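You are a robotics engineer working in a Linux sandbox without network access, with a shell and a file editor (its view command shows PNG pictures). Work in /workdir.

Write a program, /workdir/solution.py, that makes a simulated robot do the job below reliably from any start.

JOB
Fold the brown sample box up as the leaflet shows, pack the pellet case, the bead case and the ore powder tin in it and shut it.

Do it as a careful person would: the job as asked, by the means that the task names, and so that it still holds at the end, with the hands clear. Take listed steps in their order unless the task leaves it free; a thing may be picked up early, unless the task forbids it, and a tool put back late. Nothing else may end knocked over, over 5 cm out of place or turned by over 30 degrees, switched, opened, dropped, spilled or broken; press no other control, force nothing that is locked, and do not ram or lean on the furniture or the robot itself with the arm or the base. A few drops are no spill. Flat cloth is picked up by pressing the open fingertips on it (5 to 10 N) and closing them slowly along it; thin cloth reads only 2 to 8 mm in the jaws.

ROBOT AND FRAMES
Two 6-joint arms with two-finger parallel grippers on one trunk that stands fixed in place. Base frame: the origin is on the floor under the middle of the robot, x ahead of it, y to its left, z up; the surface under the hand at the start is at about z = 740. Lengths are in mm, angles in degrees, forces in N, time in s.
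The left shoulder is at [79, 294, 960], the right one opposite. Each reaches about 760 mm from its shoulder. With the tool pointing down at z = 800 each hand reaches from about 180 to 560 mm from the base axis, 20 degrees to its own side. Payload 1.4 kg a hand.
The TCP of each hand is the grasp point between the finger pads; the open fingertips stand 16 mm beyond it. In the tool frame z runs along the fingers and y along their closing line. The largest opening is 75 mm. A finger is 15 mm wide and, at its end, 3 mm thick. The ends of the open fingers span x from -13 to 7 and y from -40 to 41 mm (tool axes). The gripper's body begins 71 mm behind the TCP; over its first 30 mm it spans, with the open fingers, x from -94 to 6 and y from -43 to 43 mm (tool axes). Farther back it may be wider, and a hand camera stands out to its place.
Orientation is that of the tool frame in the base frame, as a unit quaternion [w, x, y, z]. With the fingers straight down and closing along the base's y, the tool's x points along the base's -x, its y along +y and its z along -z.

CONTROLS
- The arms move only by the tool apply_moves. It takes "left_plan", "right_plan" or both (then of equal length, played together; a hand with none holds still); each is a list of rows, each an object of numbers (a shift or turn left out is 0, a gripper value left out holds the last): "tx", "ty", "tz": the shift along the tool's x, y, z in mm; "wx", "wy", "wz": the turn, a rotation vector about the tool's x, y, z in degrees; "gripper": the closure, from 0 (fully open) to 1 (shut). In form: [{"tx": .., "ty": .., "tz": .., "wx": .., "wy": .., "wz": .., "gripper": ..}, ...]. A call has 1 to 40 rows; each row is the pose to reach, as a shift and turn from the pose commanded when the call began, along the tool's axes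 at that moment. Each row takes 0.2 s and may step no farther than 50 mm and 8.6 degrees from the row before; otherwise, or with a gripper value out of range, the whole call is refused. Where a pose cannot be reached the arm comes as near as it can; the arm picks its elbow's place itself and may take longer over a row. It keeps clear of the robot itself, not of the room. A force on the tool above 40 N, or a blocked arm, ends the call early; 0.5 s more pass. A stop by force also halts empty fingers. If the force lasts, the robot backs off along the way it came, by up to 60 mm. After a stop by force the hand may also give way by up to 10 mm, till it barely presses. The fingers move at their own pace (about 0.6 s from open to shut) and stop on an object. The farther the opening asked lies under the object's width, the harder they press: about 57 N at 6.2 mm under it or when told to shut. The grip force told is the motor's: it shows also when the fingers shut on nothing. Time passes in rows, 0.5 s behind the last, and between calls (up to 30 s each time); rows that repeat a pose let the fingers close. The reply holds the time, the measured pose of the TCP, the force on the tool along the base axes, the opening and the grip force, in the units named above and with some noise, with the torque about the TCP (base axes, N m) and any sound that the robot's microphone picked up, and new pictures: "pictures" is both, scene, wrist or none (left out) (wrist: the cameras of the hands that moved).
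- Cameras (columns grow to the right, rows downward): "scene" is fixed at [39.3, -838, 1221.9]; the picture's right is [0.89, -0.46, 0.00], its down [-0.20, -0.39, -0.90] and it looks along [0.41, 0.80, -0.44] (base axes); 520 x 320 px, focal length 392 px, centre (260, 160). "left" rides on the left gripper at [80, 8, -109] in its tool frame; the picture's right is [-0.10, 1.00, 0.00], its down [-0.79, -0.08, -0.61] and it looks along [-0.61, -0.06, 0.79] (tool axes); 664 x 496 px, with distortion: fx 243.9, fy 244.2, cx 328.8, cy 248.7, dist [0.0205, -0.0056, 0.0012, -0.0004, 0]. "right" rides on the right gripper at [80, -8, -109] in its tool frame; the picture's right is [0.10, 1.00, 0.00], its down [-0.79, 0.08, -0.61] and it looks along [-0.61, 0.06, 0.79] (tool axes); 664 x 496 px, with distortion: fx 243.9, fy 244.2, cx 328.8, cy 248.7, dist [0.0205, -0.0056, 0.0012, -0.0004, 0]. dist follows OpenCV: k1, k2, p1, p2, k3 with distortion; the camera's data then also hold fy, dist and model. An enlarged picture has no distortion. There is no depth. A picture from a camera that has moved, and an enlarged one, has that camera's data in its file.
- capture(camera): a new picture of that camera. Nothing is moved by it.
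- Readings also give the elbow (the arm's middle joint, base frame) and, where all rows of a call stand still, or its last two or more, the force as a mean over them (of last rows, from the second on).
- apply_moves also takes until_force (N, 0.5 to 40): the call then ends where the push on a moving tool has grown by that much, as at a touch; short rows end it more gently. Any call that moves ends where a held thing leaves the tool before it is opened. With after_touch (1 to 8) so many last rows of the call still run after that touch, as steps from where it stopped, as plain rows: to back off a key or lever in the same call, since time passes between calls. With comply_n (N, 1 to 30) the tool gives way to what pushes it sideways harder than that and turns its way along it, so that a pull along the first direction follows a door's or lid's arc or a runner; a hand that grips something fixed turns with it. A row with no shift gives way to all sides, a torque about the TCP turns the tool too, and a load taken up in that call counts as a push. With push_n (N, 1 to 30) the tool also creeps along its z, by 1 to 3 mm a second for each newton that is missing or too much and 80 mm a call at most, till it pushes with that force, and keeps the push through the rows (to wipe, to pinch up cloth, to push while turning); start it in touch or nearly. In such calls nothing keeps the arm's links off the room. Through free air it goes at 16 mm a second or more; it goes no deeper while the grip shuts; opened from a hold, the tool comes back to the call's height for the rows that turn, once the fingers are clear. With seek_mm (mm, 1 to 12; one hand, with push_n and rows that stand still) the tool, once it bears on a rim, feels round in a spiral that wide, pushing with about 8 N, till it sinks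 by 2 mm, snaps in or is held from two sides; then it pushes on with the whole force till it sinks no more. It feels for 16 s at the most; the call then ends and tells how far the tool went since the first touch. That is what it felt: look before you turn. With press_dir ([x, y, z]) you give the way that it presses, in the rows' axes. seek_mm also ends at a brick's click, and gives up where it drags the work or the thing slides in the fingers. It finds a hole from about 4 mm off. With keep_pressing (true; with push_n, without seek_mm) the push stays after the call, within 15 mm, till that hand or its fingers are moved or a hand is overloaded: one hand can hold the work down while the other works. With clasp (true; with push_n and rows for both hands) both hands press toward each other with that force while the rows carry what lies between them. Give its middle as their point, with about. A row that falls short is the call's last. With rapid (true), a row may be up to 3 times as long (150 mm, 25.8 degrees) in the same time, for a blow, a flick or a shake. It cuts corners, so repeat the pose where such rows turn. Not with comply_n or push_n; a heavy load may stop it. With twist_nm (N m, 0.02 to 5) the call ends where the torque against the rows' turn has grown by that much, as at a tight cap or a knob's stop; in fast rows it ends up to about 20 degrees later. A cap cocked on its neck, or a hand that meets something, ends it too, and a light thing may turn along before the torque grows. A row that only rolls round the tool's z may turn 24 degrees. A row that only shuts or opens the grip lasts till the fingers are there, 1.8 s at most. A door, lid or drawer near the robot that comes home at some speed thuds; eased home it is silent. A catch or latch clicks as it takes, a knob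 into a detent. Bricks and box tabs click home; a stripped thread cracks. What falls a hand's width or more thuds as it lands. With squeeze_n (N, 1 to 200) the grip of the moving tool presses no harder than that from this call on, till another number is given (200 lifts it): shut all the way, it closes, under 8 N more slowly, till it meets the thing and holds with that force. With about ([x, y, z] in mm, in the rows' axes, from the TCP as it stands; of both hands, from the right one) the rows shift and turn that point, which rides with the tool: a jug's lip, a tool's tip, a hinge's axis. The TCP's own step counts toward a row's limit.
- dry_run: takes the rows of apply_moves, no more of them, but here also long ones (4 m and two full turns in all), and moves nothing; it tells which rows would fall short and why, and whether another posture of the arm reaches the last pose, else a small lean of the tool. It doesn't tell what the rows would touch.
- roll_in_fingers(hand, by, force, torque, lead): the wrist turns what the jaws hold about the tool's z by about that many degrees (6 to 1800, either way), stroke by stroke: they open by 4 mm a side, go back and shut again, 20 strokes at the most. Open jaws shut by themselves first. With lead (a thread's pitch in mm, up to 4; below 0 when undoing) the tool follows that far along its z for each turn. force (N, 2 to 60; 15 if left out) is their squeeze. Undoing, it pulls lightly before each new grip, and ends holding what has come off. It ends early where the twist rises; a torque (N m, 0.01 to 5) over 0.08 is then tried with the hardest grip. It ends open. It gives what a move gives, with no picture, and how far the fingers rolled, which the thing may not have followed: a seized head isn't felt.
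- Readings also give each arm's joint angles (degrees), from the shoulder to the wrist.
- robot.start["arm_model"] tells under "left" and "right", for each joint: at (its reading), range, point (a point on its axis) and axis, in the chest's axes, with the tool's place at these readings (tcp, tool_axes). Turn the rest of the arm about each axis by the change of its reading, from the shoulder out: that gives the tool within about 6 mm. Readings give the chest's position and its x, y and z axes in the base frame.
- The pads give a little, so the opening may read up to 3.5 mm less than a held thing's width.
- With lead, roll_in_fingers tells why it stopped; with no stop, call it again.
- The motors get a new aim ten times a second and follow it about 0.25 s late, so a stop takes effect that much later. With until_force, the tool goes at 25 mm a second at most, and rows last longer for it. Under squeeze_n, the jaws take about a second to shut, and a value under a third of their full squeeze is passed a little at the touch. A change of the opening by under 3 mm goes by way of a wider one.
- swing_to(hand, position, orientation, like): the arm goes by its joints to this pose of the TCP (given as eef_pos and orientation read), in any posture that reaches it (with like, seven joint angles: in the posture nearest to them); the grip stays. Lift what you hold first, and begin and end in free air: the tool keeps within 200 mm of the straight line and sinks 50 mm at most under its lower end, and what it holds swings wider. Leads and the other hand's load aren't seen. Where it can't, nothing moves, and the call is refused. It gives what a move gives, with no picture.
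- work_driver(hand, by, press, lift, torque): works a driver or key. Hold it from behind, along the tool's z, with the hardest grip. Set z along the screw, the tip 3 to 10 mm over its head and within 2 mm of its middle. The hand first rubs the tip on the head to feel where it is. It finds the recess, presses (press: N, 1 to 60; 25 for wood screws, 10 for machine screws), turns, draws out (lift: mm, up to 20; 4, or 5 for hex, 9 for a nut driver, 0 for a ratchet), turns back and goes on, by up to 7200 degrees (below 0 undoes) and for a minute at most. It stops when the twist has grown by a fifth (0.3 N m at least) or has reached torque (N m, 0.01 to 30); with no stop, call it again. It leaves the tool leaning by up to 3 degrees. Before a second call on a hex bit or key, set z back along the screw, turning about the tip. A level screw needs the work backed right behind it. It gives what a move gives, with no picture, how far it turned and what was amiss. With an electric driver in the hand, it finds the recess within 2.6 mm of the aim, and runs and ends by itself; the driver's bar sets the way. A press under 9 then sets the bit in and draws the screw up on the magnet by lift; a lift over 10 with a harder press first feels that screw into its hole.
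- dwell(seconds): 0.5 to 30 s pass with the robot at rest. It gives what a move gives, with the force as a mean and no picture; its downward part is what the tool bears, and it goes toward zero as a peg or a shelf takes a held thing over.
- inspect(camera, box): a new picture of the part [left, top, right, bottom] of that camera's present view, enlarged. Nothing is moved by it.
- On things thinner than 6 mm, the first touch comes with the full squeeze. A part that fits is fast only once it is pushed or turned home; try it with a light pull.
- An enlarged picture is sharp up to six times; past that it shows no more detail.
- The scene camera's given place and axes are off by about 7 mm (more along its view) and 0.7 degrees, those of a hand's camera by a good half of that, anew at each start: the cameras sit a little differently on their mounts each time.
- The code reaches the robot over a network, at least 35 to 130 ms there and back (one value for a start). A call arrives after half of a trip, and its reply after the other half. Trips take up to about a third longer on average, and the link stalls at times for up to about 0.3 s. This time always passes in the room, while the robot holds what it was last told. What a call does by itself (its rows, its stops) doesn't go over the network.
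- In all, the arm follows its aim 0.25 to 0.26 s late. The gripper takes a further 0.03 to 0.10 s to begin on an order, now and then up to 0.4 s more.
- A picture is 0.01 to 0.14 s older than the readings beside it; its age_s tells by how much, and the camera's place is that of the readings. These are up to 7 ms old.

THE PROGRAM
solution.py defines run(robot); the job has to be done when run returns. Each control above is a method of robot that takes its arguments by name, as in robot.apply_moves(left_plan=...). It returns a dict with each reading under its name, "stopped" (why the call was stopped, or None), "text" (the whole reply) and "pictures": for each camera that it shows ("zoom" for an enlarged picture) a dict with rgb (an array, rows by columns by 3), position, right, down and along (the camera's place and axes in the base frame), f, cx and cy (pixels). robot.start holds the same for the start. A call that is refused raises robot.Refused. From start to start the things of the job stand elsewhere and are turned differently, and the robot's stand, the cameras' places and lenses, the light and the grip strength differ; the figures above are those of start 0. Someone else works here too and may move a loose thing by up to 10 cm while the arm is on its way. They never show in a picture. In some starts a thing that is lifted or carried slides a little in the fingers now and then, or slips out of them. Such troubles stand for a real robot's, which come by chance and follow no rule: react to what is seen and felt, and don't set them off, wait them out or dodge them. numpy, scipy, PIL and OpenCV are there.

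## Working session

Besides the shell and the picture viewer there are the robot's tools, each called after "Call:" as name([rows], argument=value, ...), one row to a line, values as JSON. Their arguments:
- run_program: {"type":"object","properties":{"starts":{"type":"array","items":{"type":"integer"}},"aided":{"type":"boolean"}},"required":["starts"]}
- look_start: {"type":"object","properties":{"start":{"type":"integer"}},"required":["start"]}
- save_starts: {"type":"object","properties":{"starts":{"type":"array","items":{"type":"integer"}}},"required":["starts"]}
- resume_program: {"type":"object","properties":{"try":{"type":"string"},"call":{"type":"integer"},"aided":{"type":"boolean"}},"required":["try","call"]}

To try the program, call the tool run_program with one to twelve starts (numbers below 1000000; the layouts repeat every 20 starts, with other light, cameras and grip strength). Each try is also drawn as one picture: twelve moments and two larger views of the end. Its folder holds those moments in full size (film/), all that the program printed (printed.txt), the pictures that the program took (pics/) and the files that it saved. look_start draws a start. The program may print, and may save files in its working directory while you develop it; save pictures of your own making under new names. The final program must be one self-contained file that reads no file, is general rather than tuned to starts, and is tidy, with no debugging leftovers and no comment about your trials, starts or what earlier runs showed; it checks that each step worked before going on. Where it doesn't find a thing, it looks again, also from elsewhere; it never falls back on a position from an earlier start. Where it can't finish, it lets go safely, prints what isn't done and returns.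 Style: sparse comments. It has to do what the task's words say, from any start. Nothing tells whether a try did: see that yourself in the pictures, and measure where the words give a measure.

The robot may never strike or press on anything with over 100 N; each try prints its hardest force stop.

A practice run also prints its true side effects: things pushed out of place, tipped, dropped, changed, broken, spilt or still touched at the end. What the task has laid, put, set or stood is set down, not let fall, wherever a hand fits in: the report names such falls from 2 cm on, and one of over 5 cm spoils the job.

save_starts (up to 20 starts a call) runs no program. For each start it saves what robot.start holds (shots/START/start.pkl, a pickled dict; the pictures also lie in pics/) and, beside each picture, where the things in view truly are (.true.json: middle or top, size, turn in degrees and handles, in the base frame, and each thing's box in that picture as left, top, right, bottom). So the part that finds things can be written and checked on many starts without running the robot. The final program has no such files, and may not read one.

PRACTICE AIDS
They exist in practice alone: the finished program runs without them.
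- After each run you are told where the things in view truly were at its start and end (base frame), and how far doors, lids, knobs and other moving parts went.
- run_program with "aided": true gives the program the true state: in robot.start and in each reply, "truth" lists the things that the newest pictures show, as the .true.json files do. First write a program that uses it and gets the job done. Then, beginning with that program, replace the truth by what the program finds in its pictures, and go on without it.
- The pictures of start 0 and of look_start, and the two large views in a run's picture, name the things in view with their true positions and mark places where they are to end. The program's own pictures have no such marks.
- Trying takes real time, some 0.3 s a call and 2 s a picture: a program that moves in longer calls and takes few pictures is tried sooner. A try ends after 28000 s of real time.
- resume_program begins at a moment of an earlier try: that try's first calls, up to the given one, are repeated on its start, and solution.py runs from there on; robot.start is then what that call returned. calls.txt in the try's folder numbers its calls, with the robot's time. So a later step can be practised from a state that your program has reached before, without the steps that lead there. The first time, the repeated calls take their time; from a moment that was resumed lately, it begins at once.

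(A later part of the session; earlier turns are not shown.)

```bash
cd /workdir; ls; ls src exp tools; wc -l src/*.py exp/*.py tools/*
```

```text
__pycache__
bak
exp
pics
runs
shots
solution.py
src
start0
tools
exp:
armdev.txt
dev.py
old

src:
a_geom.py
b_view.py
c_arm.py
cb_box.py
d_calib.py
dd_track.py
de_table.py
e_job.py
f_fold.py
g_pack.py

tools:
layouts.pkl
lib.py
mk.sh
mont.py
out.sh
pre.py
t1.py
t10.py
t11.py
t2.py
t3.py
t4.py
t5.py
t6.py
t7.py
t8.py
t9.py
v0.py
v1.py
v2.py
v3.py
v4.py
v5.py
v6.py
vlib.py
   111 src/a_geom.py
    36 src/b_view.py
   213 src/c_arm.py
    49 src/cb_box.py
   194 src/d_calib.py
   135 src/dd_track.py
    72 src/de_table.py
   152 src/e_job.py
   311 src/f_fold.py
   154 src/g_pack.py
   132 exp/dev.py
   100 tools/layouts.pkl
    17 tools/lib.py
     2 tools/mk.sh
    11 tools/mont.py
     2 tools/out.sh
    79 tools/pre.py
    18 tools/t1.py
    19 tools/t10.py
     7 tools/t11.py
    16 tools/t2.py
    79 tools/t3.py
    36 tools/t4.py
    29 tools/t5.py
    48 tools/t6.py
    20 tools/t7.py
     6 tools/t8.py
    19 tools/t9.py
     5 tools/v0.py
     4 tools/v1.py
    12 tools/v2.py
    11 tools/v3.py
    13 tools/v4.py
    17 tools/v5.py
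    13 tools/v6.py
    22 tools/vlib.py
  2164 total
```

```bash
cd /workdir; cat src/a_geom.py src/b_view.py src/c_arm.py src/cb_box.py
```

```text
import re
from types import SimpleNamespace

import numpy as np
import cv2
from scipy.spatial.transform import Rotation
from scipy.optimize import least_squares
from scipy import ndimage

HANDS = ("left", "right")
X, Y, Z = np.eye(3)


def vec(*values):
    return np.array(values, float)


def unit(v):
    v = np.asarray(v, float)
    return v / np.linalg.norm(v)


def turn(vector):
    return cv2.Rodrigues(np.asarray(vector, float))[0]


def about(axis, degrees):
    return turn(unit(axis) * np.radians(degrees))


def turn_of(R):
    return Rotation.from_matrix(R).as_rotvec()


def pose(R=np.eye(3), p=(0, 0, 0)):
    T = np.eye(4)
    T[:3, :3], T[:3, 3] = R, p
    return T


def inverse(T):
    return pose(T[:3, :3].T, -T[:3, :3].T @ T[:3, 3])


def apply(T, points):
    return np.asarray(points, float) @ T[:3, :3].T + T[:3, 3]


def hinge(point, axis, degrees):
    R = about(axis, degrees)
    return pose(R, np.asarray(point, float) - R @ point)


def blend(A, B, s):
    R = A[:3, :3] @ turn(s * turn_of(A[:3, :3].T @ B[:3, :3]))
    return pose(R, A[:3, 3] + s * (B[:3, 3] - A[:3, 3]))


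def apart(A, B):
    return np.linalg.norm(A[:3, 3] - B[:3, 3]), np.degrees(np.linalg.norm(turn_of(A[:3, :3].T @ B[:3, :3])))


def read_pose(reply, hand):
    w, x, y, z = reply[hand + "_orientation"]
    return pose(Rotation.from_quat([x, y, z, w]).as_matrix(), reply[hand + "_eef_pos"])


def read_joints(reply, hand):
    return np.delete(np.array(reply[hand + "_joint angles"], float), 2)


class Chain:
    """Kinematics of one arm; joint angles in degrees."""

    def __init__(self, start, hand):
        model = start["arm_model"][hand]
        chest = np.array(start["chest position"], float)
        self.at, self.limits, self.points, self.axes = (
            np.delete(np.array(model[key], float), 2, axis=0) for key in ("at", "range", "point", "axis"))
        self.points += chest
        self.axes /= np.linalg.norm(self.axes, axis=1)[:, None]
        self.tool = pose(Rotation.from_matrix(np.array(model["tool_axes"]).T).as_matrix(), model["tcp"] + chest)

    def forward(self, q):
        R, p = np.eye(3), np.zeros(3)
        points, axes = np.empty((6, 3)), np.empty((6, 3))
        for i, angle in enumerate(np.radians(q - self.at)):
            points[i], axes[i] = R @ self.points[i] + p, R @ self.axes[i]
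            R = R @ turn(self.axes[i] * angle)
            p = points[i] - R @ self.points[i]
        return pose(R, p) @ self.tool, points, axes

    def jacobian(self, q):
        T, points, axes = self.forward(q)
        return T, np.vstack([np.cross(axes, T[:3, 3] - points).T, axes.T])

    def solve(self, goal, q, offset=0.0):
        """Joint angles for the goal, and the miss; at a joint's limit, the position counts more than the posture."""
        low, high = self.limits.T + offset + [[1.5], [-1.5]]
        q, weight = np.clip(q, low, high), vec(1, 1, 1, 60, 60, 60)
        for _ in range(40):
            T, J = self.jacobian(q)
            miss = weight * np.r_[goal[:3, 3] - T[:3, 3], turn_of(goal[:3, :3] @ T[:3, :3].T)]
            J = J * weight[:, None]
            for _ in range(2):
                step = np.degrees(np.linalg.solve(J.T @ J + 25 * np.eye(6), J.T @ miss))
                J[:, ((q <= low) & (step < 0)) | ((q >= high) & (step > 0))] = 0
            if np.abs(step).max() < 0.003:
                break
            q = np.clip(q + step * min(1, 25 / np.abs(step).max()), low, high)
        return q, np.linalg.norm(miss)


class View:
    """A hand camera's picture, with its lens and its place."""

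    def __init__(self, picture, arm):
        self.hand, self.q, self.heading, self.width, self.pose = arm.hand, arm.q, arm.heading, arm.width, arm.camera()
        self.rgb = np.array(picture["rgb"], np.float32)
        grey = self.rgb[-96:-6, 260:400].mean((0, 1)) + 1  # the gripper's body gives the white balance
        self.rgb *= grey[1] / grey
        self.soft = cv2.GaussianBlur(self.rgb, (0, 0), 0.9)
        self.f = vec(picture["f"], picture.get("fy", picture["f"]))
        self.centre = vec(picture["cx"], picture["cy"]) - 0.5
        self.dist = np.array(picture.get("dist", np.zeros(5)), float)

    def pixels(self, points):
        """Pixels of points given in the camera's frame."""
        xy = np.clip(points[..., :2] / np.maximum(points[..., 2:], 1.0), -2, 2)
        x, y = xy[..., 0], xy[..., 1]
        k1, k2, p1, p2 = self.dist[:4]
        r2 = np.minimum(x * x + y * y, 3.5)
        gain = 1 + k1 * r2 + k2 * r2 * r2
        bent = np.stack([x * gain + 2 * p1 * x * y + p2 * (r2 + 2 * x * x),
                         y * gain + p1 * (r2 + 2 * y * y) + 2 * p2 * x * y], -1)
        return np.where(points[..., 2:] > 1.0, bent * self.f + self.centre, -1e3)

    def project(self, points, camera=None):
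        return self.pixels(apply(inverse(self.pose if camera is None else camera), points))

    def sample(self, image, points):
        pixels = self.project(points).astype(np.float32).reshape(-1, points.shape[-2], 2)
        return cv2.remap(image, pixels, None, cv2.INTER_LINEAR).reshape(points.shape[:-1] + image.shape[2:])

    def inside(self, pixels, margin=0):
        height, width = self.rgb.shape[:2]
        return ((pixels >= margin) & (pixels <= vec(width, height) - 1 - margin)).all(-1)


TABLE = 740.0
OPEN = 75.0
TIP = pose(p=(0, 0, 16))
MOUNT = {"left": pose(turn(np.radians((-28.45, -31.38, 91.78))), (80.0, 7.85, -109.3)),
         "right": pose(turn(np.radians((-30.57, -27.73, 81.11))), (80.2, -7.85, -109.7))}
STIFFNESS = np.radians(vec(80, 80, 80, 10, 10, 10))  # N m per degree
FRICTION = vec(0.28, 0.8, 0.6, 0.5, 0.5, 0.45)  # degrees by which a joint trails its command
ERROR_SPREAD = np.array([
    (1.0, 1.0, 1.0, 2.5, 2.5, 2.5),  # joint zeros
    (2.5, 2.5, 5.0, 0.3, 0.3, 0.3),  # camera mount
    (3.0, 3.0, 3.0, 0.8, 0.8, 0.01),  # arm base
    (0.01, 0.08, 0.2, 0.4, 0.4, 0.01),  # sag per N m
    (0.1, 0.03, 0.03, 0.05, 0.1, 0.1),  # backlash
    (1.0, 1.0, 1.0, 1.0, 1.0, 0.5)])  # gain in percent
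ERROR_MEAN = np.zeros((6, 6))
ERROR_MEAN[3] = (0, 0.08, 0.2, 0.4, 0.4, 0)
ERROR_MEAN[4] = (0.1, 0, 0, 0, 0.03, 0.05)

# Balls (x, y, z, radius) that cover one finger and the rest of the hand, in the tool frame.
FINGER_BALLS = np.array([(3, 0, 13, 3), (-3, 0, 13, 3), (2, 1, 4, 4), (-10, 1, 4, 4), (2, 2, -6, 4), (-19, 1, -6, 4),
                         (0, 4, -18, 6), (-15, 4, -18, 5), (-29, 2, -18, 4), (-2, 8, -32, 8), (-22, 7, -32, 7),
                         (-42, 4, -32, 6), (-5, 13, -49, 11), (-30, 12, -50, 11), (-60, 8, -48, 9), (-88, 8, -56, 9)], float)
HAND_BALLS = np.array([(x, y, -72, 15) for x in (-9, -34, -58, -83) for y in (-27, 0, 27)]
                      + [(-44, 0, z, 31) for z in (-100, -130, -160)] + [(-85, 0, -98, 16)]
                      + [(x, 0, -122, 7) for x in (0, 20, 40, 60)] + [(88, 0, -120, 24)], float)


def nudge(x):
    return pose(turn(np.radians(x[3:6])), x[:3])


class Way:
    """A waypoint: the fingertips' pose, the opening, and the force (N) and moment (N m) to exert there."""

    def __init__(self, T, width=None, force=(0, 0, 0), moment=(0, 0, 0)):
        self.T, self.width, self.force, self.moment = T, width, vec(*force), vec(*moment)

    def toward(self, other, s):
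        return Way(blend(self.T, other.T, s), self.width if other.width is None else other.width,
                   self.force + s * (other.force - self.force), self.moment + s * (other.moment - self.moment))

    def moved(self, shift=(0, 0, 0), width=None, force=(0, 0, 0)):
        return Way(pose(p=shift) @ self.T, self.width if width is None else width, force)

    def balls(self):
        """Centres and radii of balls that cover the hand."""
        finger = FINGER_BALLS + (0, self.width / 2, 0, 0)
        balls = np.vstack([finger, finger * (1, -1, 1, 1), HAND_BALLS])
        return apply(self.T @ inverse(TIP), balls[:, :3]), balls[:, 3]


class Trouble(Exception):
    """A step has not worked."""


class Arm:
    """One arm: where its fingertips truly are, and what to command so that they get somewhere."""

    def __init__(self, start, hand):
        self.hand = hand
        self.chain = Chain(start, hand)
        self.errors = ERROR_MEAN.copy()
        self.sent = self.wanted = self.chain.at.copy()
        self.heading = np.zeros(6)
        self.read(start)
        self.way = Way(self.tip(), self.width)

    def read(self, reply):
        self.q = read_joints(reply, self.hand)
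        self.width = reply[self.hand + "_width"]
        self.grip_force = reply[self.hand + "_grasp_force"]

    def weight_torque(self, q):
        T, points, axes = self.chain.forward(q)
        centres = np.array([points[0], (points[1] + points[2]) / 2, (points[2] + points[3]) / 2,
                            (points[3] + points[4]) / 2, points[5], apply(T, (-44, 0, -90))])
        weights = 0.00981 * vec(0, 1.4, 1.0, 0.45, 0.35, 0.6)
        beyond = np.triu(np.ones((6, 6))) * weights
        levers = beyond @ centres - beyond.sum(1)[:, None] * points
        return axes[:, 1] * levers[:, 0] - axes[:, 0] * levers[:, 1]

    def bend(self, q, heading, errors):
        middle = vec(20, 40, 80, 50, 90, 0)
        return errors[0] + errors[3] * self.weight_torque(q) - errors[4] * heading + errors[5] * (q - middle) / 100

    def stand(self, errors):
        shoulder = pose(p=self.chain.points[0])
        return shoulder @ nudge(errors[2]) @ inverse(shoulder)

    def tool(self, q, heading, errors):
        return self.stand(errors) @ self.chain.forward(q + self.bend(q, heading, errors))[0]

    def tip(self):
        lag = self.sent - self.q
        load = STIFFNESS * (lag - np.clip(lag, -FRICTION, FRICTION))
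        return self.tool(self.q - self.errors[3] * load / 2, self.heading, self.errors) @ TIP

    def mount(self, errors=None):
        return MOUNT[self.hand] @ nudge((self.errors if errors is None else errors)[1])

    def camera(self):
        return self.tip() @ inverse(TIP) @ self.mount()

    def joints_for(self, T, near):
        goal = inverse(self.stand(self.errors)) @ T @ inverse(TIP)
        bend = self.bend(near, np.zeros(6), self.errors)
        links, miss = self.chain.solve(goal, near + bend, bend)
        return links - self.bend(links - bend, np.zeros(6), self.errors), miss

    def reach(self, T):
        return min((self.joints_for(T, np.r_[self.wanted[:5], roll]) for roll in (-80, 0, 80)), key=lambda result: result[1])

    def command(self, q, way):
        """Joint command that brings the motors to q against friction and the force."""
        self.heading = np.clip(self.heading + (q - self.wanted) / 0.15, -1, 1)
        self.wanted = q
        T, points, axes = self.chain.forward(q)
        torque = np.cross(axes, (T @ TIP)[:3, 3] - points) @ way.force / 1000 + axes @ way.moment
        lead = torque * (1 / STIFFNESS + self.errors[3] / 2)
        lead /= max(1, np.abs(lead).max() / 9.5, abs(lead[1:4].sum()) / 17)  # more would count as a blocked arm
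        low, high = self.chain.limits.T
        command = np.clip(q + FRICTION * self.heading + lead, low + 0.5, high - 0.5)
        shift, angle = apart(self.chain.forward(self.sent)[0], self.chain.forward(command)[0])
        return self.sent + (command - self.sent) / max(1, shift / 46, angle / 8)

    def halt(self):
        """After a stop the robot takes the measured pose as its command."""
        self.sent = self.wanted = self.q
        self.way = Way(self.tip(), self.way.width)


class Body:
    """Both arms, moved by the true poses of their fingertips."""

    def __init__(self, robot):
        self.robot = robot
        self.arms = {hand: Arm(robot.start, hand) for hand in HANDS}
        self.heard = ""

    def take(self, reply):
        for arm in self.arms.values():
            arm.read(reply)
        self.heard += reply["text"]
        return reply

    def play(self, rows, **options):
        """rows: for each hand a list of (joint angles, waypoint)."""
        count = max(map(len, rows.values()))
        rows = {hand: some + some[-1:] * (count - len(some)) for hand, some in rows.items()}
        first = 0
        while first < count:
            plans = {}
            for hand, some in rows.items():
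                arm = self.arms[hand]
                origin = inverse(arm.chain.forward(arm.sent)[0])
                plans[hand + "_plan"] = []
                for q, way in some[first:first + 40]:
                    arm.sent, arm.way = arm.command(q, way), way
                    step = origin @ arm.chain.forward(arm.sent)[0]
                    values = *step[:3, 3], *np.degrees(turn_of(step[:3, :3])), np.clip(1 - way.width / OPEN, 0, 1)
                    plans[hand + "_plan"].append(dict(zip(("tx", "ty", "tz", "wx", "wy", "wz", "gripper"), map(float, values))))
            reply = self.take(self.robot.apply_moves(**plans, **options))
            if reply["stopped"] or "as far as" in reply["text"]:
                for hand in rows:
                    self.arms[hand].halt()
                if "left the tool" not in (reply["stopped"] or ""):
                    raise Trouble("an arm was held up")
                first += int(re.search(r"\d+", reply["stopped"])[0])
            else:
                first += 40
        return reply

    def move(self, speed=60, hold=0, **options):
        """Straight moves through the waypoints given as left= and right=, in step with each other."""
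        paths = {hand: options.pop(hand) for hand in HANDS if hand in options}
        paths = {hand: path if isinstance(path, list) else [path] for hand, path in paths.items()}
        rows = {hand: [(self.arms[hand].wanted, self.arms[hand].way)] for hand in paths}
        for k in range(max(map(len, paths.values()))):
            legs = {hand: (rows[hand][-1][1], path[min(k, len(path) - 1)]) for hand, path in paths.items()}
            count = 1
            for a, b in legs.values():
                shift, angle = apart(a.T, b.T)
                count = max(count, shift / (0.2 * speed), angle / min(5, 0.1 * speed), np.linalg.norm(a.force - b.force) / 3)
            count = int(np.ceil(count))
            for hand, (a, b) in legs.items():
                for s in np.arange(1, count + 1) / count:
                    way = a.toward(b, s)
                    q, miss = self.arms[hand].joints_for(way.T, rows[hand][-1][0])
                    if miss > 9:
                        raise Trouble(f"the {hand} hand cannot reach {way.T[:3, 3].round()}")
                    rows[hand].append((q, way))
        return self.play({hand: some[1:] + some[-1:] * hold for hand, some in rows.items()}, **options)

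    def swing(self, **goals):
        """Moves through free air, joint by joint, easing in and out."""
        rows = {}
        for hand, way in goals.items():
            arm = self.arms[hand]
            q, miss = arm.reach(way.T)
            if miss > 9:
                raise Trouble(f"the {hand} hand cannot reach {way.T[:3, 3].round()}")
            way = Way(way.T, arm.way.width if way.width is None else way.width)
            poses = [arm.chain.forward(arm.wanted + s * (q - arm.wanted))[0] for s in np.linspace(0, 1, 9)]
            shift, angle = 8 * np.max([apart(a, b) for a, b in zip(poses, poses[1:])], axis=0)
            count = int(max(shift / 21, angle / 4)) + 3
            eased = (1 - np.cos(np.pi * np.arange(1, count + 1) / count)) / 2
            rows[hand] = [(arm.wanted + s * (q - arm.wanted), way) for s in eased]
        return self.play(rows)

    def look(self, hand):
        return View(self.robot.capture(camera=hand)["pictures"][hand], self.arms[hand])


CARD = 2.9
# The box frame: origin under the floor's middle, x away from the robot, y toward the front wall.
# For each panel of the flat blank: its parent, a point of its crease, the way outward from there, its corners.
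PANELS = {
    "floor": (None, (0, 0), (1, 0), [(84.4, -89.3), (84.4, 89.3), (-84.4, 89.3), (-84.4, -89.3)]),
    "front": ("floor", (0, 89.3), (0, 1), [(86, 89.3), (86, 142.6), (-86, 142.6), (-86, 89.3)]),
    "top": ("front", (0, 142.6), (0, 1), [(81, 142.6), (81, 148.6), (-81, 148.6), (-81, 142.6)]),
    "inner": ("top", (0, 148.6), (0, 1), [(80.9, 148.6), (78.1, 199.2), (-78.1, 199.2), (-80.9, 148.6)]),
    "back": ("floor", (0, -89.3), (0, -1), [(-86, -89.3), (-86, -142.7), (86, -142.7), (86, -89.3)]),
    "lid": ("back", (0, -142.7), (0, -1), [(-78.6, -142.7), (-78.6, -310), (78.6, -310), (78.6, -142.7)]),
    "flap": ("lid", (0, -310), (0, -1), [(-74.2, -310), (-62.8, -353.5), (62.8, -353.5), (74.2, -310)])}
SIDES = {"far": 1, "near": -1}
ENDS = {"front": 1, "back": -1}
for side, u in SIDES.items():
    PANELS[side + " side"] = ("floor", (u * 84.4, 0), (u, 0),
                              (vec((84.4, -85.5), (136.5, -85.5), (136.5, 85.5), (84.4, 85.5)) * (u, 1))[::u])
    PANELS[side + " wing"] = ("lid", (u * 78.6, -241), (u, 0),
                              (vec((78.6, -302.8), (124, -284.8), (124, -197.5), (118.1, -185), (109.4, -170),
                                   (97.8, -156), (86, -149), (78.6, -149)) * (u, 1))[::u])
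    for end, v in ENDS.items():
        PANELS[f"{side} {end} ear"] = (side + " side", (u * 111, v * 85.5), (0, v),
                                       (vec((134.6, 85.5), (134.6, 125.2), (124.5, 145.2), (87.5, 145.2),
                                            (87.5, 85.5)) * (u, v))[::u * v])


def flat_crease(name):
    """A crease's frame in the flat blank: x outward over the panel, y along the crease, z up."""
    _, point, outward, _ = PANELS[name]
    return pose(np.column_stack([(*outward, 0), np.cross(Z, (*outward, 0)), Z]), (*point, CARD / 2))


CREASES = {name: flat_crease(name) for name in PANELS}
HINGES = list(PANELS)[1:]


def folded(angles):
    """For each panel, what takes its points from the flat blank to where the folds put them."""
    frames = {"floor": np.eye(4)}
    for name in HINGES:
        frames[name] = frames[PANELS[name][0]] @ hinge(CREASES[name][:3, 3], -CREASES[name][:3, 1], angles.get(name, 0))
    return frames


def borne_by(name, apart_from=()):
    """A panel and those that hang on it."""
    children = [child for child in HINGES if PANELS[child][0] == name and child not in apart_from]
    return [name] + [panel for child in children for panel in borne_by(child, apart_from)]
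```

```bash
cd /workdir; cat src/d_calib.py src/dd_track.py src/de_table.py
```

```text
CELL = 5.0
GRID = np.stack(np.meshgrid(np.arange(0, 900, CELL), np.arange(-850, 500, CELL), [TABLE], indexing="ij"), -1)[:, :, 0]
# Half of the flat blank's outline in the box frame (origin under the floor's middle, y toward the front wall).
HALF_OUTLINE = np.array([
    (0, 199.2), (28, 199.2), (31, 202.1), (63, 202.1), (66, 199.2), (78.1, 199.2), (80.9, 148.6), (81, 143), (87, 143),
    (87.5, 145.2), (124.5, 145.2), (134.6, 125.2), (134.6, 85.5), (136.5, 85.5), (136.5, -85.5), (134.6, -85.5),
    (134.6, -125.2), (124.5, -145.2), (87.5, -145.2), (86, -149), (97.8, -156), (109.4, -170), (118.1, -185),
    (124, -197.5), (124, -284.8), (80, -302.3), (80, -309), (74.5, -309), (62.8, -353.5), (0, -353.5)])
OUTLINE = np.vstack([HALF_OUTLINE, HALF_OUTLINE[-2:0:-1] * (-1, 1)])
# One finger's outline as its hand camera sees it, in the tool frame with the jaws shut.
FINGER_OUTLINE = np.array([(6.81, 22.82, -51), (6.37, 6.99, -12.17), (6.08, 2.35, 15.19), (5.26, -0.04, 15.61),
                           (-6.79, -0.44, 14.52), (-46.21, 1.57, -31)])


def along_edges(corners, spacing, margin=3.0):
    """Points along a closed polygon, with the direction of their edges."""
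    points, directions = [], []
    for a, b in zip(corners, np.roll(corners, -1, axis=0)):
        length = np.linalg.norm(b - a)
        if length > 2 * margin + 2:
            for s in np.linspace(margin, length - margin, max(2, int(length / spacing))):
                points.append(a + s * unit(b - a))
                directions.append(unit(b - a))
    return np.array(points), np.array(directions)


def across(view, camera, points, directions, reach):
    """Colour profiles across projected edges: pixels, normals, offsets along the normals, colours."""
    pixels = view.project(points, camera)
    tangents = view.project(points + directions, camera) - pixels
    tangents /= np.linalg.norm(tangents, axis=1, keepdims=True) + 1e-9
    normals = np.column_stack([-tangents[:, 1], tangents[:, 0]])
    offsets = np.arange(-reach - 4, reach + 4.01, 0.25)
    colours = 0
    for side in (-1, 0, 1):
        at = (pixels[:, None] + normals[:, None] * offsets[:, None] + side * tangents[:, None]).astype(np.float32)
        colours = colours + cv2.remap(view.rgb, at[..., 0], at[..., 1], cv2.INTER_LINEAR, borderMode=cv2.BORDER_REPLICATE) / 3
    return pixels, normals, offsets, colours


def is_card(rgb):
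    r, g, b = np.moveaxis(np.asarray(rgb, float) + 3, -1, 0)
    return (r > 18) & (r > 1.08 * g) & (r < 1.7 * g) & (g > 1.12 * b) & (r > 1.35 * b) & (r / g < 1.12 * g / b)


def is_table(rgb):
    r, g, b = np.moveaxis(np.asarray(rgb, float), -1, 0)
    return (g > 1.1 * r + 1.5) & (g > b)


def card_border(view, camera, points, directions, reach):
    """Pixels and normals of an outline, how far along the normals card meets table, and where that was found."""
    pixels, normals, offsets, colours = across(view, camera, points, directions, reach)
    slope = ndimage.gaussian_filter1d(colours[..., 0] - colours[..., 1], 4, axis=1, order=1)
    slope *= is_card(np.roll(colours, -14, axis=1)) & is_table(np.roll(colours, 14, axis=1))
    slope, offsets = slope[:, 16:-16], offsets[16:-16]
    return pixels, normals, offsets[slope.argmax(1)], (slope.max(1) > 0.6) & view.inside(pixels, 6)


def measure_mount(view):
    """The hand camera's offset on its mount, from the open fingers' outline, with the root of its information."""
    points, directions = [], []
    for side in (-1, 1):
        corners = (FINGER_OUTLINE + (0, view.width / 2, 0)) * (1, side, 1)
        for a, b, shares in zip(corners, corners[1:], (np.linspace(0.15, 0.92, 14), np.linspace(0.1, 0.9, 10), [0.5] * 3,
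                                                       (0.3, 0.5, 0.7), np.linspace(0.1, 0.9, 10))):
            points += [a + s * (b - a) for s in shares]
            directions += [side * unit(b - a)] * len(shares)
    points, directions, x = np.array(points), np.array(directions), np.zeros(6)
    every = np.arange(len(points))
    for reach in (12, 6, 3, 2):
        pixels, normals, offsets, colours = across(view, MOUNT[view.hand] @ nudge(x), points, directions, reach)
        slope = ndimage.gaussian_filter1d(colours.mean(2), 3, axis=1, order=1)
        best = slope[:, 16:-16].argmax(1) + 16
        found, good = pixels + normals * offsets[best, None], slope[every, best] > 1.0

        def misfit(x):
            gaps = ((view.project(points, MOUNT[view.hand] @ nudge(x)) - found) * normals).sum(1)
            return np.r_[gaps[good] / 0.3, x / ERROR_SPREAD[1]]
        x = least_squares(misfit, x, loss="soft_l1").x
    return x


def from_above(view, height=TABLE):
    """The picture's colours at the points of GRID; black where it doesn't show them."""
    return view.sample(view.soft, GRID + (0, 0, height - TABLE))


def best_match(evidence, outline, yaws):
    """Score and pose at which an outline covers most evidence, with least just around it."""
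    best = (-np.inf, None)
    for yaw in yaws:
        shape = np.zeros((171, 171), np.uint8)
        cv2.fillPoly(shape, [np.round((outline @ about(Z, yaw)[:2, :2].T)[:, ::-1] / CELL + 85).astype(np.int32)], 1)
        kernel = 2 * shape.astype(np.float32) - cv2.dilate(shape, np.ones((11, 11), np.uint8))
        score = cv2.filter2D(np.float32(evidence), -1, kernel, borderType=cv2.BORDER_CONSTANT) / shape.sum()
        cell = np.unravel_index(score.argmax(), score.shape)
        if score[cell] > best[0]:
            best = score[cell], pose(about(Z, yaw), GRID[cell])
    return best


def search_blank(views):
    """The flat blank's rough place."""
    evidence = sum(np.where(is_card(colours), 1, -1.0 * (colours.max(2) > 60)) for colours in map(from_above, views))
    return best_match(evidence, OUTLINE, range(-60, 61, 3))[1]


def camera_over_blank(view, guess):
    """The camera's pose in the flat blank's frame, with its covariance, or None."""
    flat, directions = along_edges(OUTLINE, 4)
    directions = np.column_stack([directions, np.zeros(len(flat))])
    near = ((guess[:2, 3] - flat) * np.cross(Z, directions)[:, :2]).sum(1) > 0
    points = np.column_stack([flat, np.where(near, CARD / 2, CARD)])
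    x = np.zeros(6)
    for reach in (30, 20, 12, 6, 3, 2):
        pixels, normals, gaps, good = card_border(view, guess @ nudge(x), points, directions, reach)
        found = pixels + normals * gaps[:, None]
        if good.sum() < 50:
            return None

        def misfit(x):
            gaps = ((view.project(points, guess @ nudge(x)) - found) * normals).sum(1)
            return np.r_[(gaps / np.where(near, 1.0, 0.35))[good], x / vec(20, 20, 20, 5, 5, 5) * max(1, reach / 2)]
        fit = least_squares(misfit, x, loss="soft_l1")
        x = fit.x
    if np.median(np.abs(fit.fun)) > 1:
        return None
    return guess @ nudge(x), 4 * np.linalg.inv(fit.jac.T @ fit.jac)


def on_table(x):
    return pose(about(Z, x[2]), (x[0], x[1], TABLE))


def table_place(T):
    return vec(T[0, 3], T[1, 3], np.degrees(np.arctan2(T[1, 0], T[0, 0])))


class Calibration:
    """Fits both arms' errors to pictures of the flat blank."""

    def __init__(self, arms):
        self.arms, self.sights, self.places = arms, [], []
        self.mounts = {hand: [] for hand in HANDS}

    def take(self, views):
        """Returns the blank's pose and corrects the views' places, or returns None if they don't agree."""
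        blank, sights = search_blank(views), []
        for view in views:
            self.mounts[view.hand].append(measure_mount(view))
            seen = (camera_over_blank(view, inverse(blank) @ view.pose)
                    or camera_over_blank(view, inverse(search_blank([view])) @ view.pose))
            if seen:
                spread = seen[1] + np.diag(vec(0.25, 0.25, 0.25, 0.06, 0.06, 0.06) ** 2)
                sights.append((view, len(self.places), seen[0], np.linalg.inv(np.linalg.cholesky(spread))))
        places = self.places + [table_place(blank)]
        while len(sights) > 0.7 * len(views):
            errors, places, misses = self.solve(self.sights + sights, places)
            if misses[-len(sights):].max() < 2.5:
                self.sights, self.places = self.sights + sights, list(places)
                for hand in HANDS:
                    self.arms[hand].errors = errors[hand]
                for view in views:
                    view.pose = self.camera(view, errors)
                return on_table(places[-1])
            sights.pop(misses[-len(sights):].argmax())
        return None

    def camera(self, view, errors):
        arm = self.arms[view.hand]
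        return arm.tool(view.q, view.heading, errors[view.hand]) @ arm.mount(errors[view.hand])

    def solve(self, sights, guesses):
        tips = vec((0, -OPEN / 2, 16), (0, OPEN / 2, 16))
        seen_tips = {hand: apply(inverse(MOUNT[hand] @ nudge(np.median(self.mounts[hand], axis=0))), tips) for hand in HANDS}

        def unpack(x):
            return dict(zip(HANDS, ERROR_MEAN + x[:72].reshape(2, 6, 6) * ERROR_SPREAD)), x[72:].reshape(-1, 3)

        def misfit(x):
            errors, places = unpack(x)
            parts = []
            for view, place, seen, weight in sights:
                gap = inverse(on_table(places[place]) @ seen) @ self.camera(view, errors)
                parts.append(weight @ np.r_[gap[:3, 3], np.degrees(cv2.Rodrigues(gap[:3, :3])[0][:, 0])])
            for hand, arm in self.arms.items():
                parts.append(((apply(inverse(arm.mount(errors[hand])), tips) - seen_tips[hand]) / (0.3, 0.3, 0.8)).ravel())
            return np.concatenate(parts + [x[:72], (places - guesses).ravel() / 100])
        known = [(self.arms[hand].errors - ERROR_MEAN) / ERROR_SPREAD for hand in HANDS]
        fit = least_squares(misfit, np.r_[np.ravel(known), np.ravel(guesses)], ftol=1e-3, max_nfev=12)
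        return *unpack(fit.x), np.sqrt((fit.fun[:6 * len(sights)].reshape(-1, 6) ** 2).mean(1))


def panel_bounds(corners):
    """Half planes (a, b, c) whose common part is the panel."""
    corners = np.array(corners, float)
    steps = np.roll(corners, -1, axis=0) - corners
    normals = steps[:, ::-1] * (1, -1) / np.linalg.norm(steps, axis=1)[:, None]
    return np.resize(np.column_stack([normals, -(normals @ corners.T).max(1)]), (8, 3))


BOUNDS = np.array([panel_bounds(panel[3]) for panel in PANELS.values()])
RIMS = {name: [np.pad(part, ((0, 0), (0, 1))) for part in along_edges(np.array(panel[3], float), 5)] for name, panel in PANELS.items()}


class Sighting:
    """Measures the partly folded box in one picture."""

    def __init__(self, view):
        self.view, soft = view, view.soft
        self.card = np.where(is_card(soft), 1, -1.0 * (is_table(soft) | (soft.min(2) > 90))).astype(np.float32)
        self.slopes = [cv2.Sobel(np.log(soft + 12), cv2.CV_32F, 1 - k, k) / 8 for k in (0, 1)]

    def depths(self, frames, points):
        """Where the line of sight through each point first meets a panel, as a share of the way to the point."""
        back = np.array([inverse(T)[:3] for T in frames.values()])
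        eye = back @ self.view.pose[:, 3]
        rays = np.einsum("pij,nj->npi", back[:, :, :3], points - self.view.pose[:3, 3])
        share = (CARD / 2 - eye[:, 2]) / (rays[..., 2] + 1e-9)
        spots = eye[:, :2] + rays[..., :2] * share[..., None]
        within = (np.einsum("pkj,npj->npk", BOUNDS[..., :2], spots) + BOUNDS[..., 2] < 0.5).all(2)
        return np.where(within & (share > 0), share, np.inf).min(1)

    def rims(self, box, angles, names):
        """Points along the rims of those panels, and how the camera sees them."""
        frames = {name: box @ T for name, T in folded(angles).items()}
        T = np.concatenate([[frames[name]] * len(RIMS[name][0]) for name in names])
        flat, tangents = (np.vstack([RIMS[name][k] for name in names]) for k in (0, 1))
        middle = np.einsum("nij,nj->ni", T[:, :3, :3], flat + CARD / 2 * Z) + T[:, :3, 3]
        tangents, normals = np.einsum("nij,nj->ni", T[:, :3, :3], tangents), T[:, :3, 2]
        outward, sight = np.cross(tangents, normals), middle - self.view.pose[:3, 3]
        distance = np.linalg.norm(sight, axis=1)
        aside = np.cross(tangents, sight)
        sense = np.sign((aside * outward).sum(1))[:, None]
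        length = np.linalg.norm(aside, axis=1)
        aside *= sense / length[:, None]
        skin = normals * np.sign((aside * normals).sum(1))[:, None] * CARD / 2
        beyond = middle + skin + aside * (1 + distance[:, None] / 80)
        seen = (self.depths(frames, middle + skin) > 1 - 4 / distance) & self.view.inside(self.view.project(middle), 5)
        return SimpleNamespace(outer=middle + skin, inner=middle - skin, within=middle - 4 * outward, beyond=beyond,
                               tangents=tangents * np.sign((sight * normals).sum(1))[:, None], weight=seen * length / distance ** 2,
                               free=seen & np.isinf(self.depths(frames, beyond)),
                               panel=np.concatenate([[name] * len(RIMS[name][0]) for name in names]))

    def support(self, box, angles, names):
        """How well the picture bears out those panels' rims."""
        rims = self.rims(box, angles, names)
        normals = self.view.project(rims.beyond) - self.view.project(rims.outer)
        normals /= np.linalg.norm(normals, axis=1, keepdims=True) + 1e-9
        both = np.array([rims.outer, rims.inner])
        slope = sum(self.view.sample(self.slopes[k], both) * normals[:, k, None] for k in (0, 1))
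        edge = np.tanh(np.abs(slope).mean(2) / 0.05).mean(0)
        within, beyond = self.view.sample(self.card, np.array([rims.within, rims.beyond]))
        worth = np.maximum(within, 0) * (edge - 0.4) + np.minimum(within, 0) - 0.5 * rims.free * np.maximum(beyond, 0)
        return rims.weight @ worth

    def angle(self, box, angles, name, apart_from):
        names, choices = borne_by(name, apart_from), np.arange(-30.5 if name.endswith(" ear") else 0.5, 112)
        supports = [self.support(box, {**angles, name: choice}, names) for choice in choices]
        return float(choices[np.argmax(ndimage.gaussian_filter1d(supports, 1))])

    def search(self, box, angles):
        """The place near the given one where the box covers most card and least table."""
        frames = folded(angles)
        points = np.vstack([apply(frames[name], 0.9 * flat[::4] + 0.1 * flat.mean(0)) for name, (flat, _) in RIMS.items()])
        shifts = np.mgrid[-130:131:8, -130:131:8, 0:1].reshape(3, -1).T
        turns = [box @ pose(about(Z, yaw)) for yaw in range(-24, 25, 4)]
        scores = np.array([self.view.sample(self.card, apply(T, points) + shifts[:, None]).sum(1) for T in turns])
        i, j = np.unravel_index(scores.argmax(), scores.shape)
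        return pose(p=shifts[j]) @ turns[i]

    def fit(self, box, angles, names, reaches, loose=()):
        """Draws the outline of those panels to where card meets table: place, angles, share of the outline found, doubt in mm."""
        camera = self.view.pose
        spread = np.r_[15, 15, 4, 0.7, 0.7, 0.7, 0.2, 0.2, 0.2, [5 if name in loose else 2 if angles[name] else 0.2 for name in HINGES]]

        def state(x):
            x = x * spread
            return box @ nudge((x[0], x[1], 0, 0, 0, x[2])), camera @ nudge(x[3:9]) @ inverse(camera), {
                name: angles[name] + change for name, change in zip(HINGES, x[9:])}

        def frames(x):
            place, error, bent = state(x)
            return {name: error @ place @ T for name, T in folded(bent).items()}
        x, steps = np.zeros(len(spread)), np.eye(len(spread))
        for reach in reaches:
            place, error, bent = state(x)
            rims = self.rims(error @ place, bent, names)
            if rims.free.sum() < 10:
                return box, angles, 0.0, np.inf
            points, panels = rims.outer[rims.free], rims.panel[rims.free]
            pixels, normals, gaps, good = card_border(self.view, camera, points, rims.tangents[rims.free], reach)
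            now, J = frames(x), []
            for step in steps:
                then, moved = frames(x + step / 100), points.copy()
                for name in set(panels):
                    moved[panels == name] = apply(then[name] @ inverse(now[name]), points[panels == name])
                J.append(((self.view.project(moved) - pixels) * normals).sum(1) * 100)
            J, change, left = np.array(J), np.zeros(len(x)), gaps
            for scale in np.linspace(reach, max(0.7, reach / 8), 8):
                weights = good / (1 + (left / scale) ** 2) ** 2 / (2 * scale) ** 2
                information = (J * weights) @ J.T + steps
                change = np.linalg.solve(information, (J * weights) @ gaps - x)
                left = gaps - change @ J
            x += change
        within, beyond = self.view.sample(self.card, np.array([rims.within, rims.beyond]))[:, rims.free]
        found = good & (np.abs(left) < 2)
        missed = ~found & ((within < -0.5) | (beyond > 0.5))
        doubt = np.sqrt(np.diag(np.linalg.inv(information))[:3]) * spread[:3] * (1, 1, 2)
        place, _, bent = state(x)
        return place, {name: angles[name] and bent[name] for name in HINGES}, found.sum() / (found.sum() + missed.sum() + 3), doubt.max()

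    def measure(self, box, angles, hinges):
        """Place, angles, share of the outline found and doubt; the given hinges may have moved by any amount."""
        steady, reaches = borne_by("floor", hinges), (24, 14, 8, 4)
        place, _, share, doubt = self.fit(box, angles, steady, reaches)
        if doubt > 4:
            steady = list(PANELS)
            place, _, share, _ = self.fit(box, angles, steady, reaches)
        if share < 0.75:
            other, _, better, _ = self.fit(self.search(box, angles), angles, steady, reaches)
            place = other if better > share + 0.1 else place
        angles = dict(angles)
        for k, name in enumerate(hinges):
            angles[name] = self.angle(place, angles, name, hinges[k + 1:])
        return self.fit(place, angles, list(PANELS), (6, 3, 2), hinges)


CASE_HEIGHT = 18.0
LEAFLET_WIDTH = 420.0
LEAFLET_LEAN = 25.0


def is_red(rgb):
    return rgb[..., 0] > 1.9 * rgb[..., 1:].max(-1) + 3


def is_blue(rgb):
    return (rgb[..., 2] > 1.6 * rgb[..., 0] + 3) & (rgb[..., 2] > 1.2 * rgb[..., 1])


def is_pale(rgb):
    return (rgb.max(-1) < 1.25 * rgb.min(-1)) & (rgb[..., 1] > 35) & ~is_table(rgb)


# For each case: the colour of its lid, half its width, and whether it is square.
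CASES = {"pellet case": (is_red, 25.5, False), "bead case": (is_blue, 24.5, True), "ore powder tin": (is_pale, 25.5, False)}


def case_rim(name, places, margin):
    """For each place (x, y, yaw), points that far outside the case and the normals there, as complex numbers."""
    _, half, square = CASES[name]
    rim = np.exp(1j * np.radians(np.arange(5, 360, 10)))
    normals = 1j ** np.round(np.angle(rim) / (np.pi / 2)) if square else rim
    rim = normals * (half + margin + 1j * half * np.angle(rim / normals))
    turns = np.exp(1j * np.radians(places[:, 2:]))
    return places[:, :1] + 1j * places[:, 1:2] + turns * rim, turns * normals


def find_case(name, view):
    """A score up to 1, and the place (x, y, yaw) where the picture best shows the case."""
    own, ground = np.float32(CASES[name][0](view.soft)), np.float32(is_table(view.soft) | is_card(view.soft))
    other = np.float32(is_red(view.soft) | is_blue(view.soft)) * (1 - own)

    def share(image, places, margin, outline=True):
        flat, normals = case_rim(name, places, margin)
        low = outline & (((complex(*view.pose[:2, 3]) - flat) / normals).real > 0)
        return view.sample(image, np.stack([flat.real, flat.imag, TABLE + np.where(low, 2, CASE_HEIGHT)], -1)).mean(1)

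    def score(places, slack):
        lid = np.minimum(1, 1.5 * share(own, places, -4, False)) - share(other, places, -4, False)
        return lid * share(ground, places, slack) - share(own, places, slack) / 2 - share(ground, places, -14, False)
    places = GRID[ndimage.uniform_filter(view.sample(own, GRID + CASE_HEIGHT * Z), 11) > 0.12] * (1, 1, 0)
    places = places[np.linalg.norm(places[:, :2] - view.pose[:2, 3], axis=1) < 2 * (view.pose[2, 3] - TABLE)]
    if not len(places):
        return 0.0, None
    place = places[score(places, 9).argmax()]
    for step, yaws in ((2.0, np.arange(-45, 45, 6)), (0.6, np.arange(-6, 7, 1.5))):
        shifts = step * np.arange(-5, 6)
        places = place + np.stack(np.meshgrid(shifts, shifts, yaws if CASES[name][2] else 0), -1).reshape(-1, 3)
        place = places[sum(share(own, places, -margin, False) - share(own, places, margin) for margin in (1, 2, 4)).argmax()]
    return float(score(place[None], 5)[0]), place


def bare_table(views):
    """The cells of GRID where some picture shows the work table's top."""
    labels = ndimage.label(ndimage.binary_opening(np.any([is_table(from_above(view)) for view in views], axis=0), iterations=2))[0]
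    return (np.bincount(labels.ravel())[labels] > 600) & (labels > 0)


def find_leaflet(views, table):
    """The middle of the leaflet's foot, or None: a pale border of its width behind bare table."""
    pale = np.any([is_pale(from_above(view)) for view in views], axis=0) & ~table
    border = np.roll(table, 2, axis=0) & np.roll(pale, -1, axis=0) & np.roll(pale, -4, axis=0)
    score = ndimage.uniform_filter(border - 1.0 * (np.roll(table, -2, axis=0) | np.roll(pale, 2, axis=0)),
                                   (3, int(LEAFLET_WIDTH / CELL)), mode="constant")
    cell = np.unravel_index(score.argmax(), score.shape)
    return GRID[cell] - CELL / 2 * X if score[cell] > 0.25 else None
```

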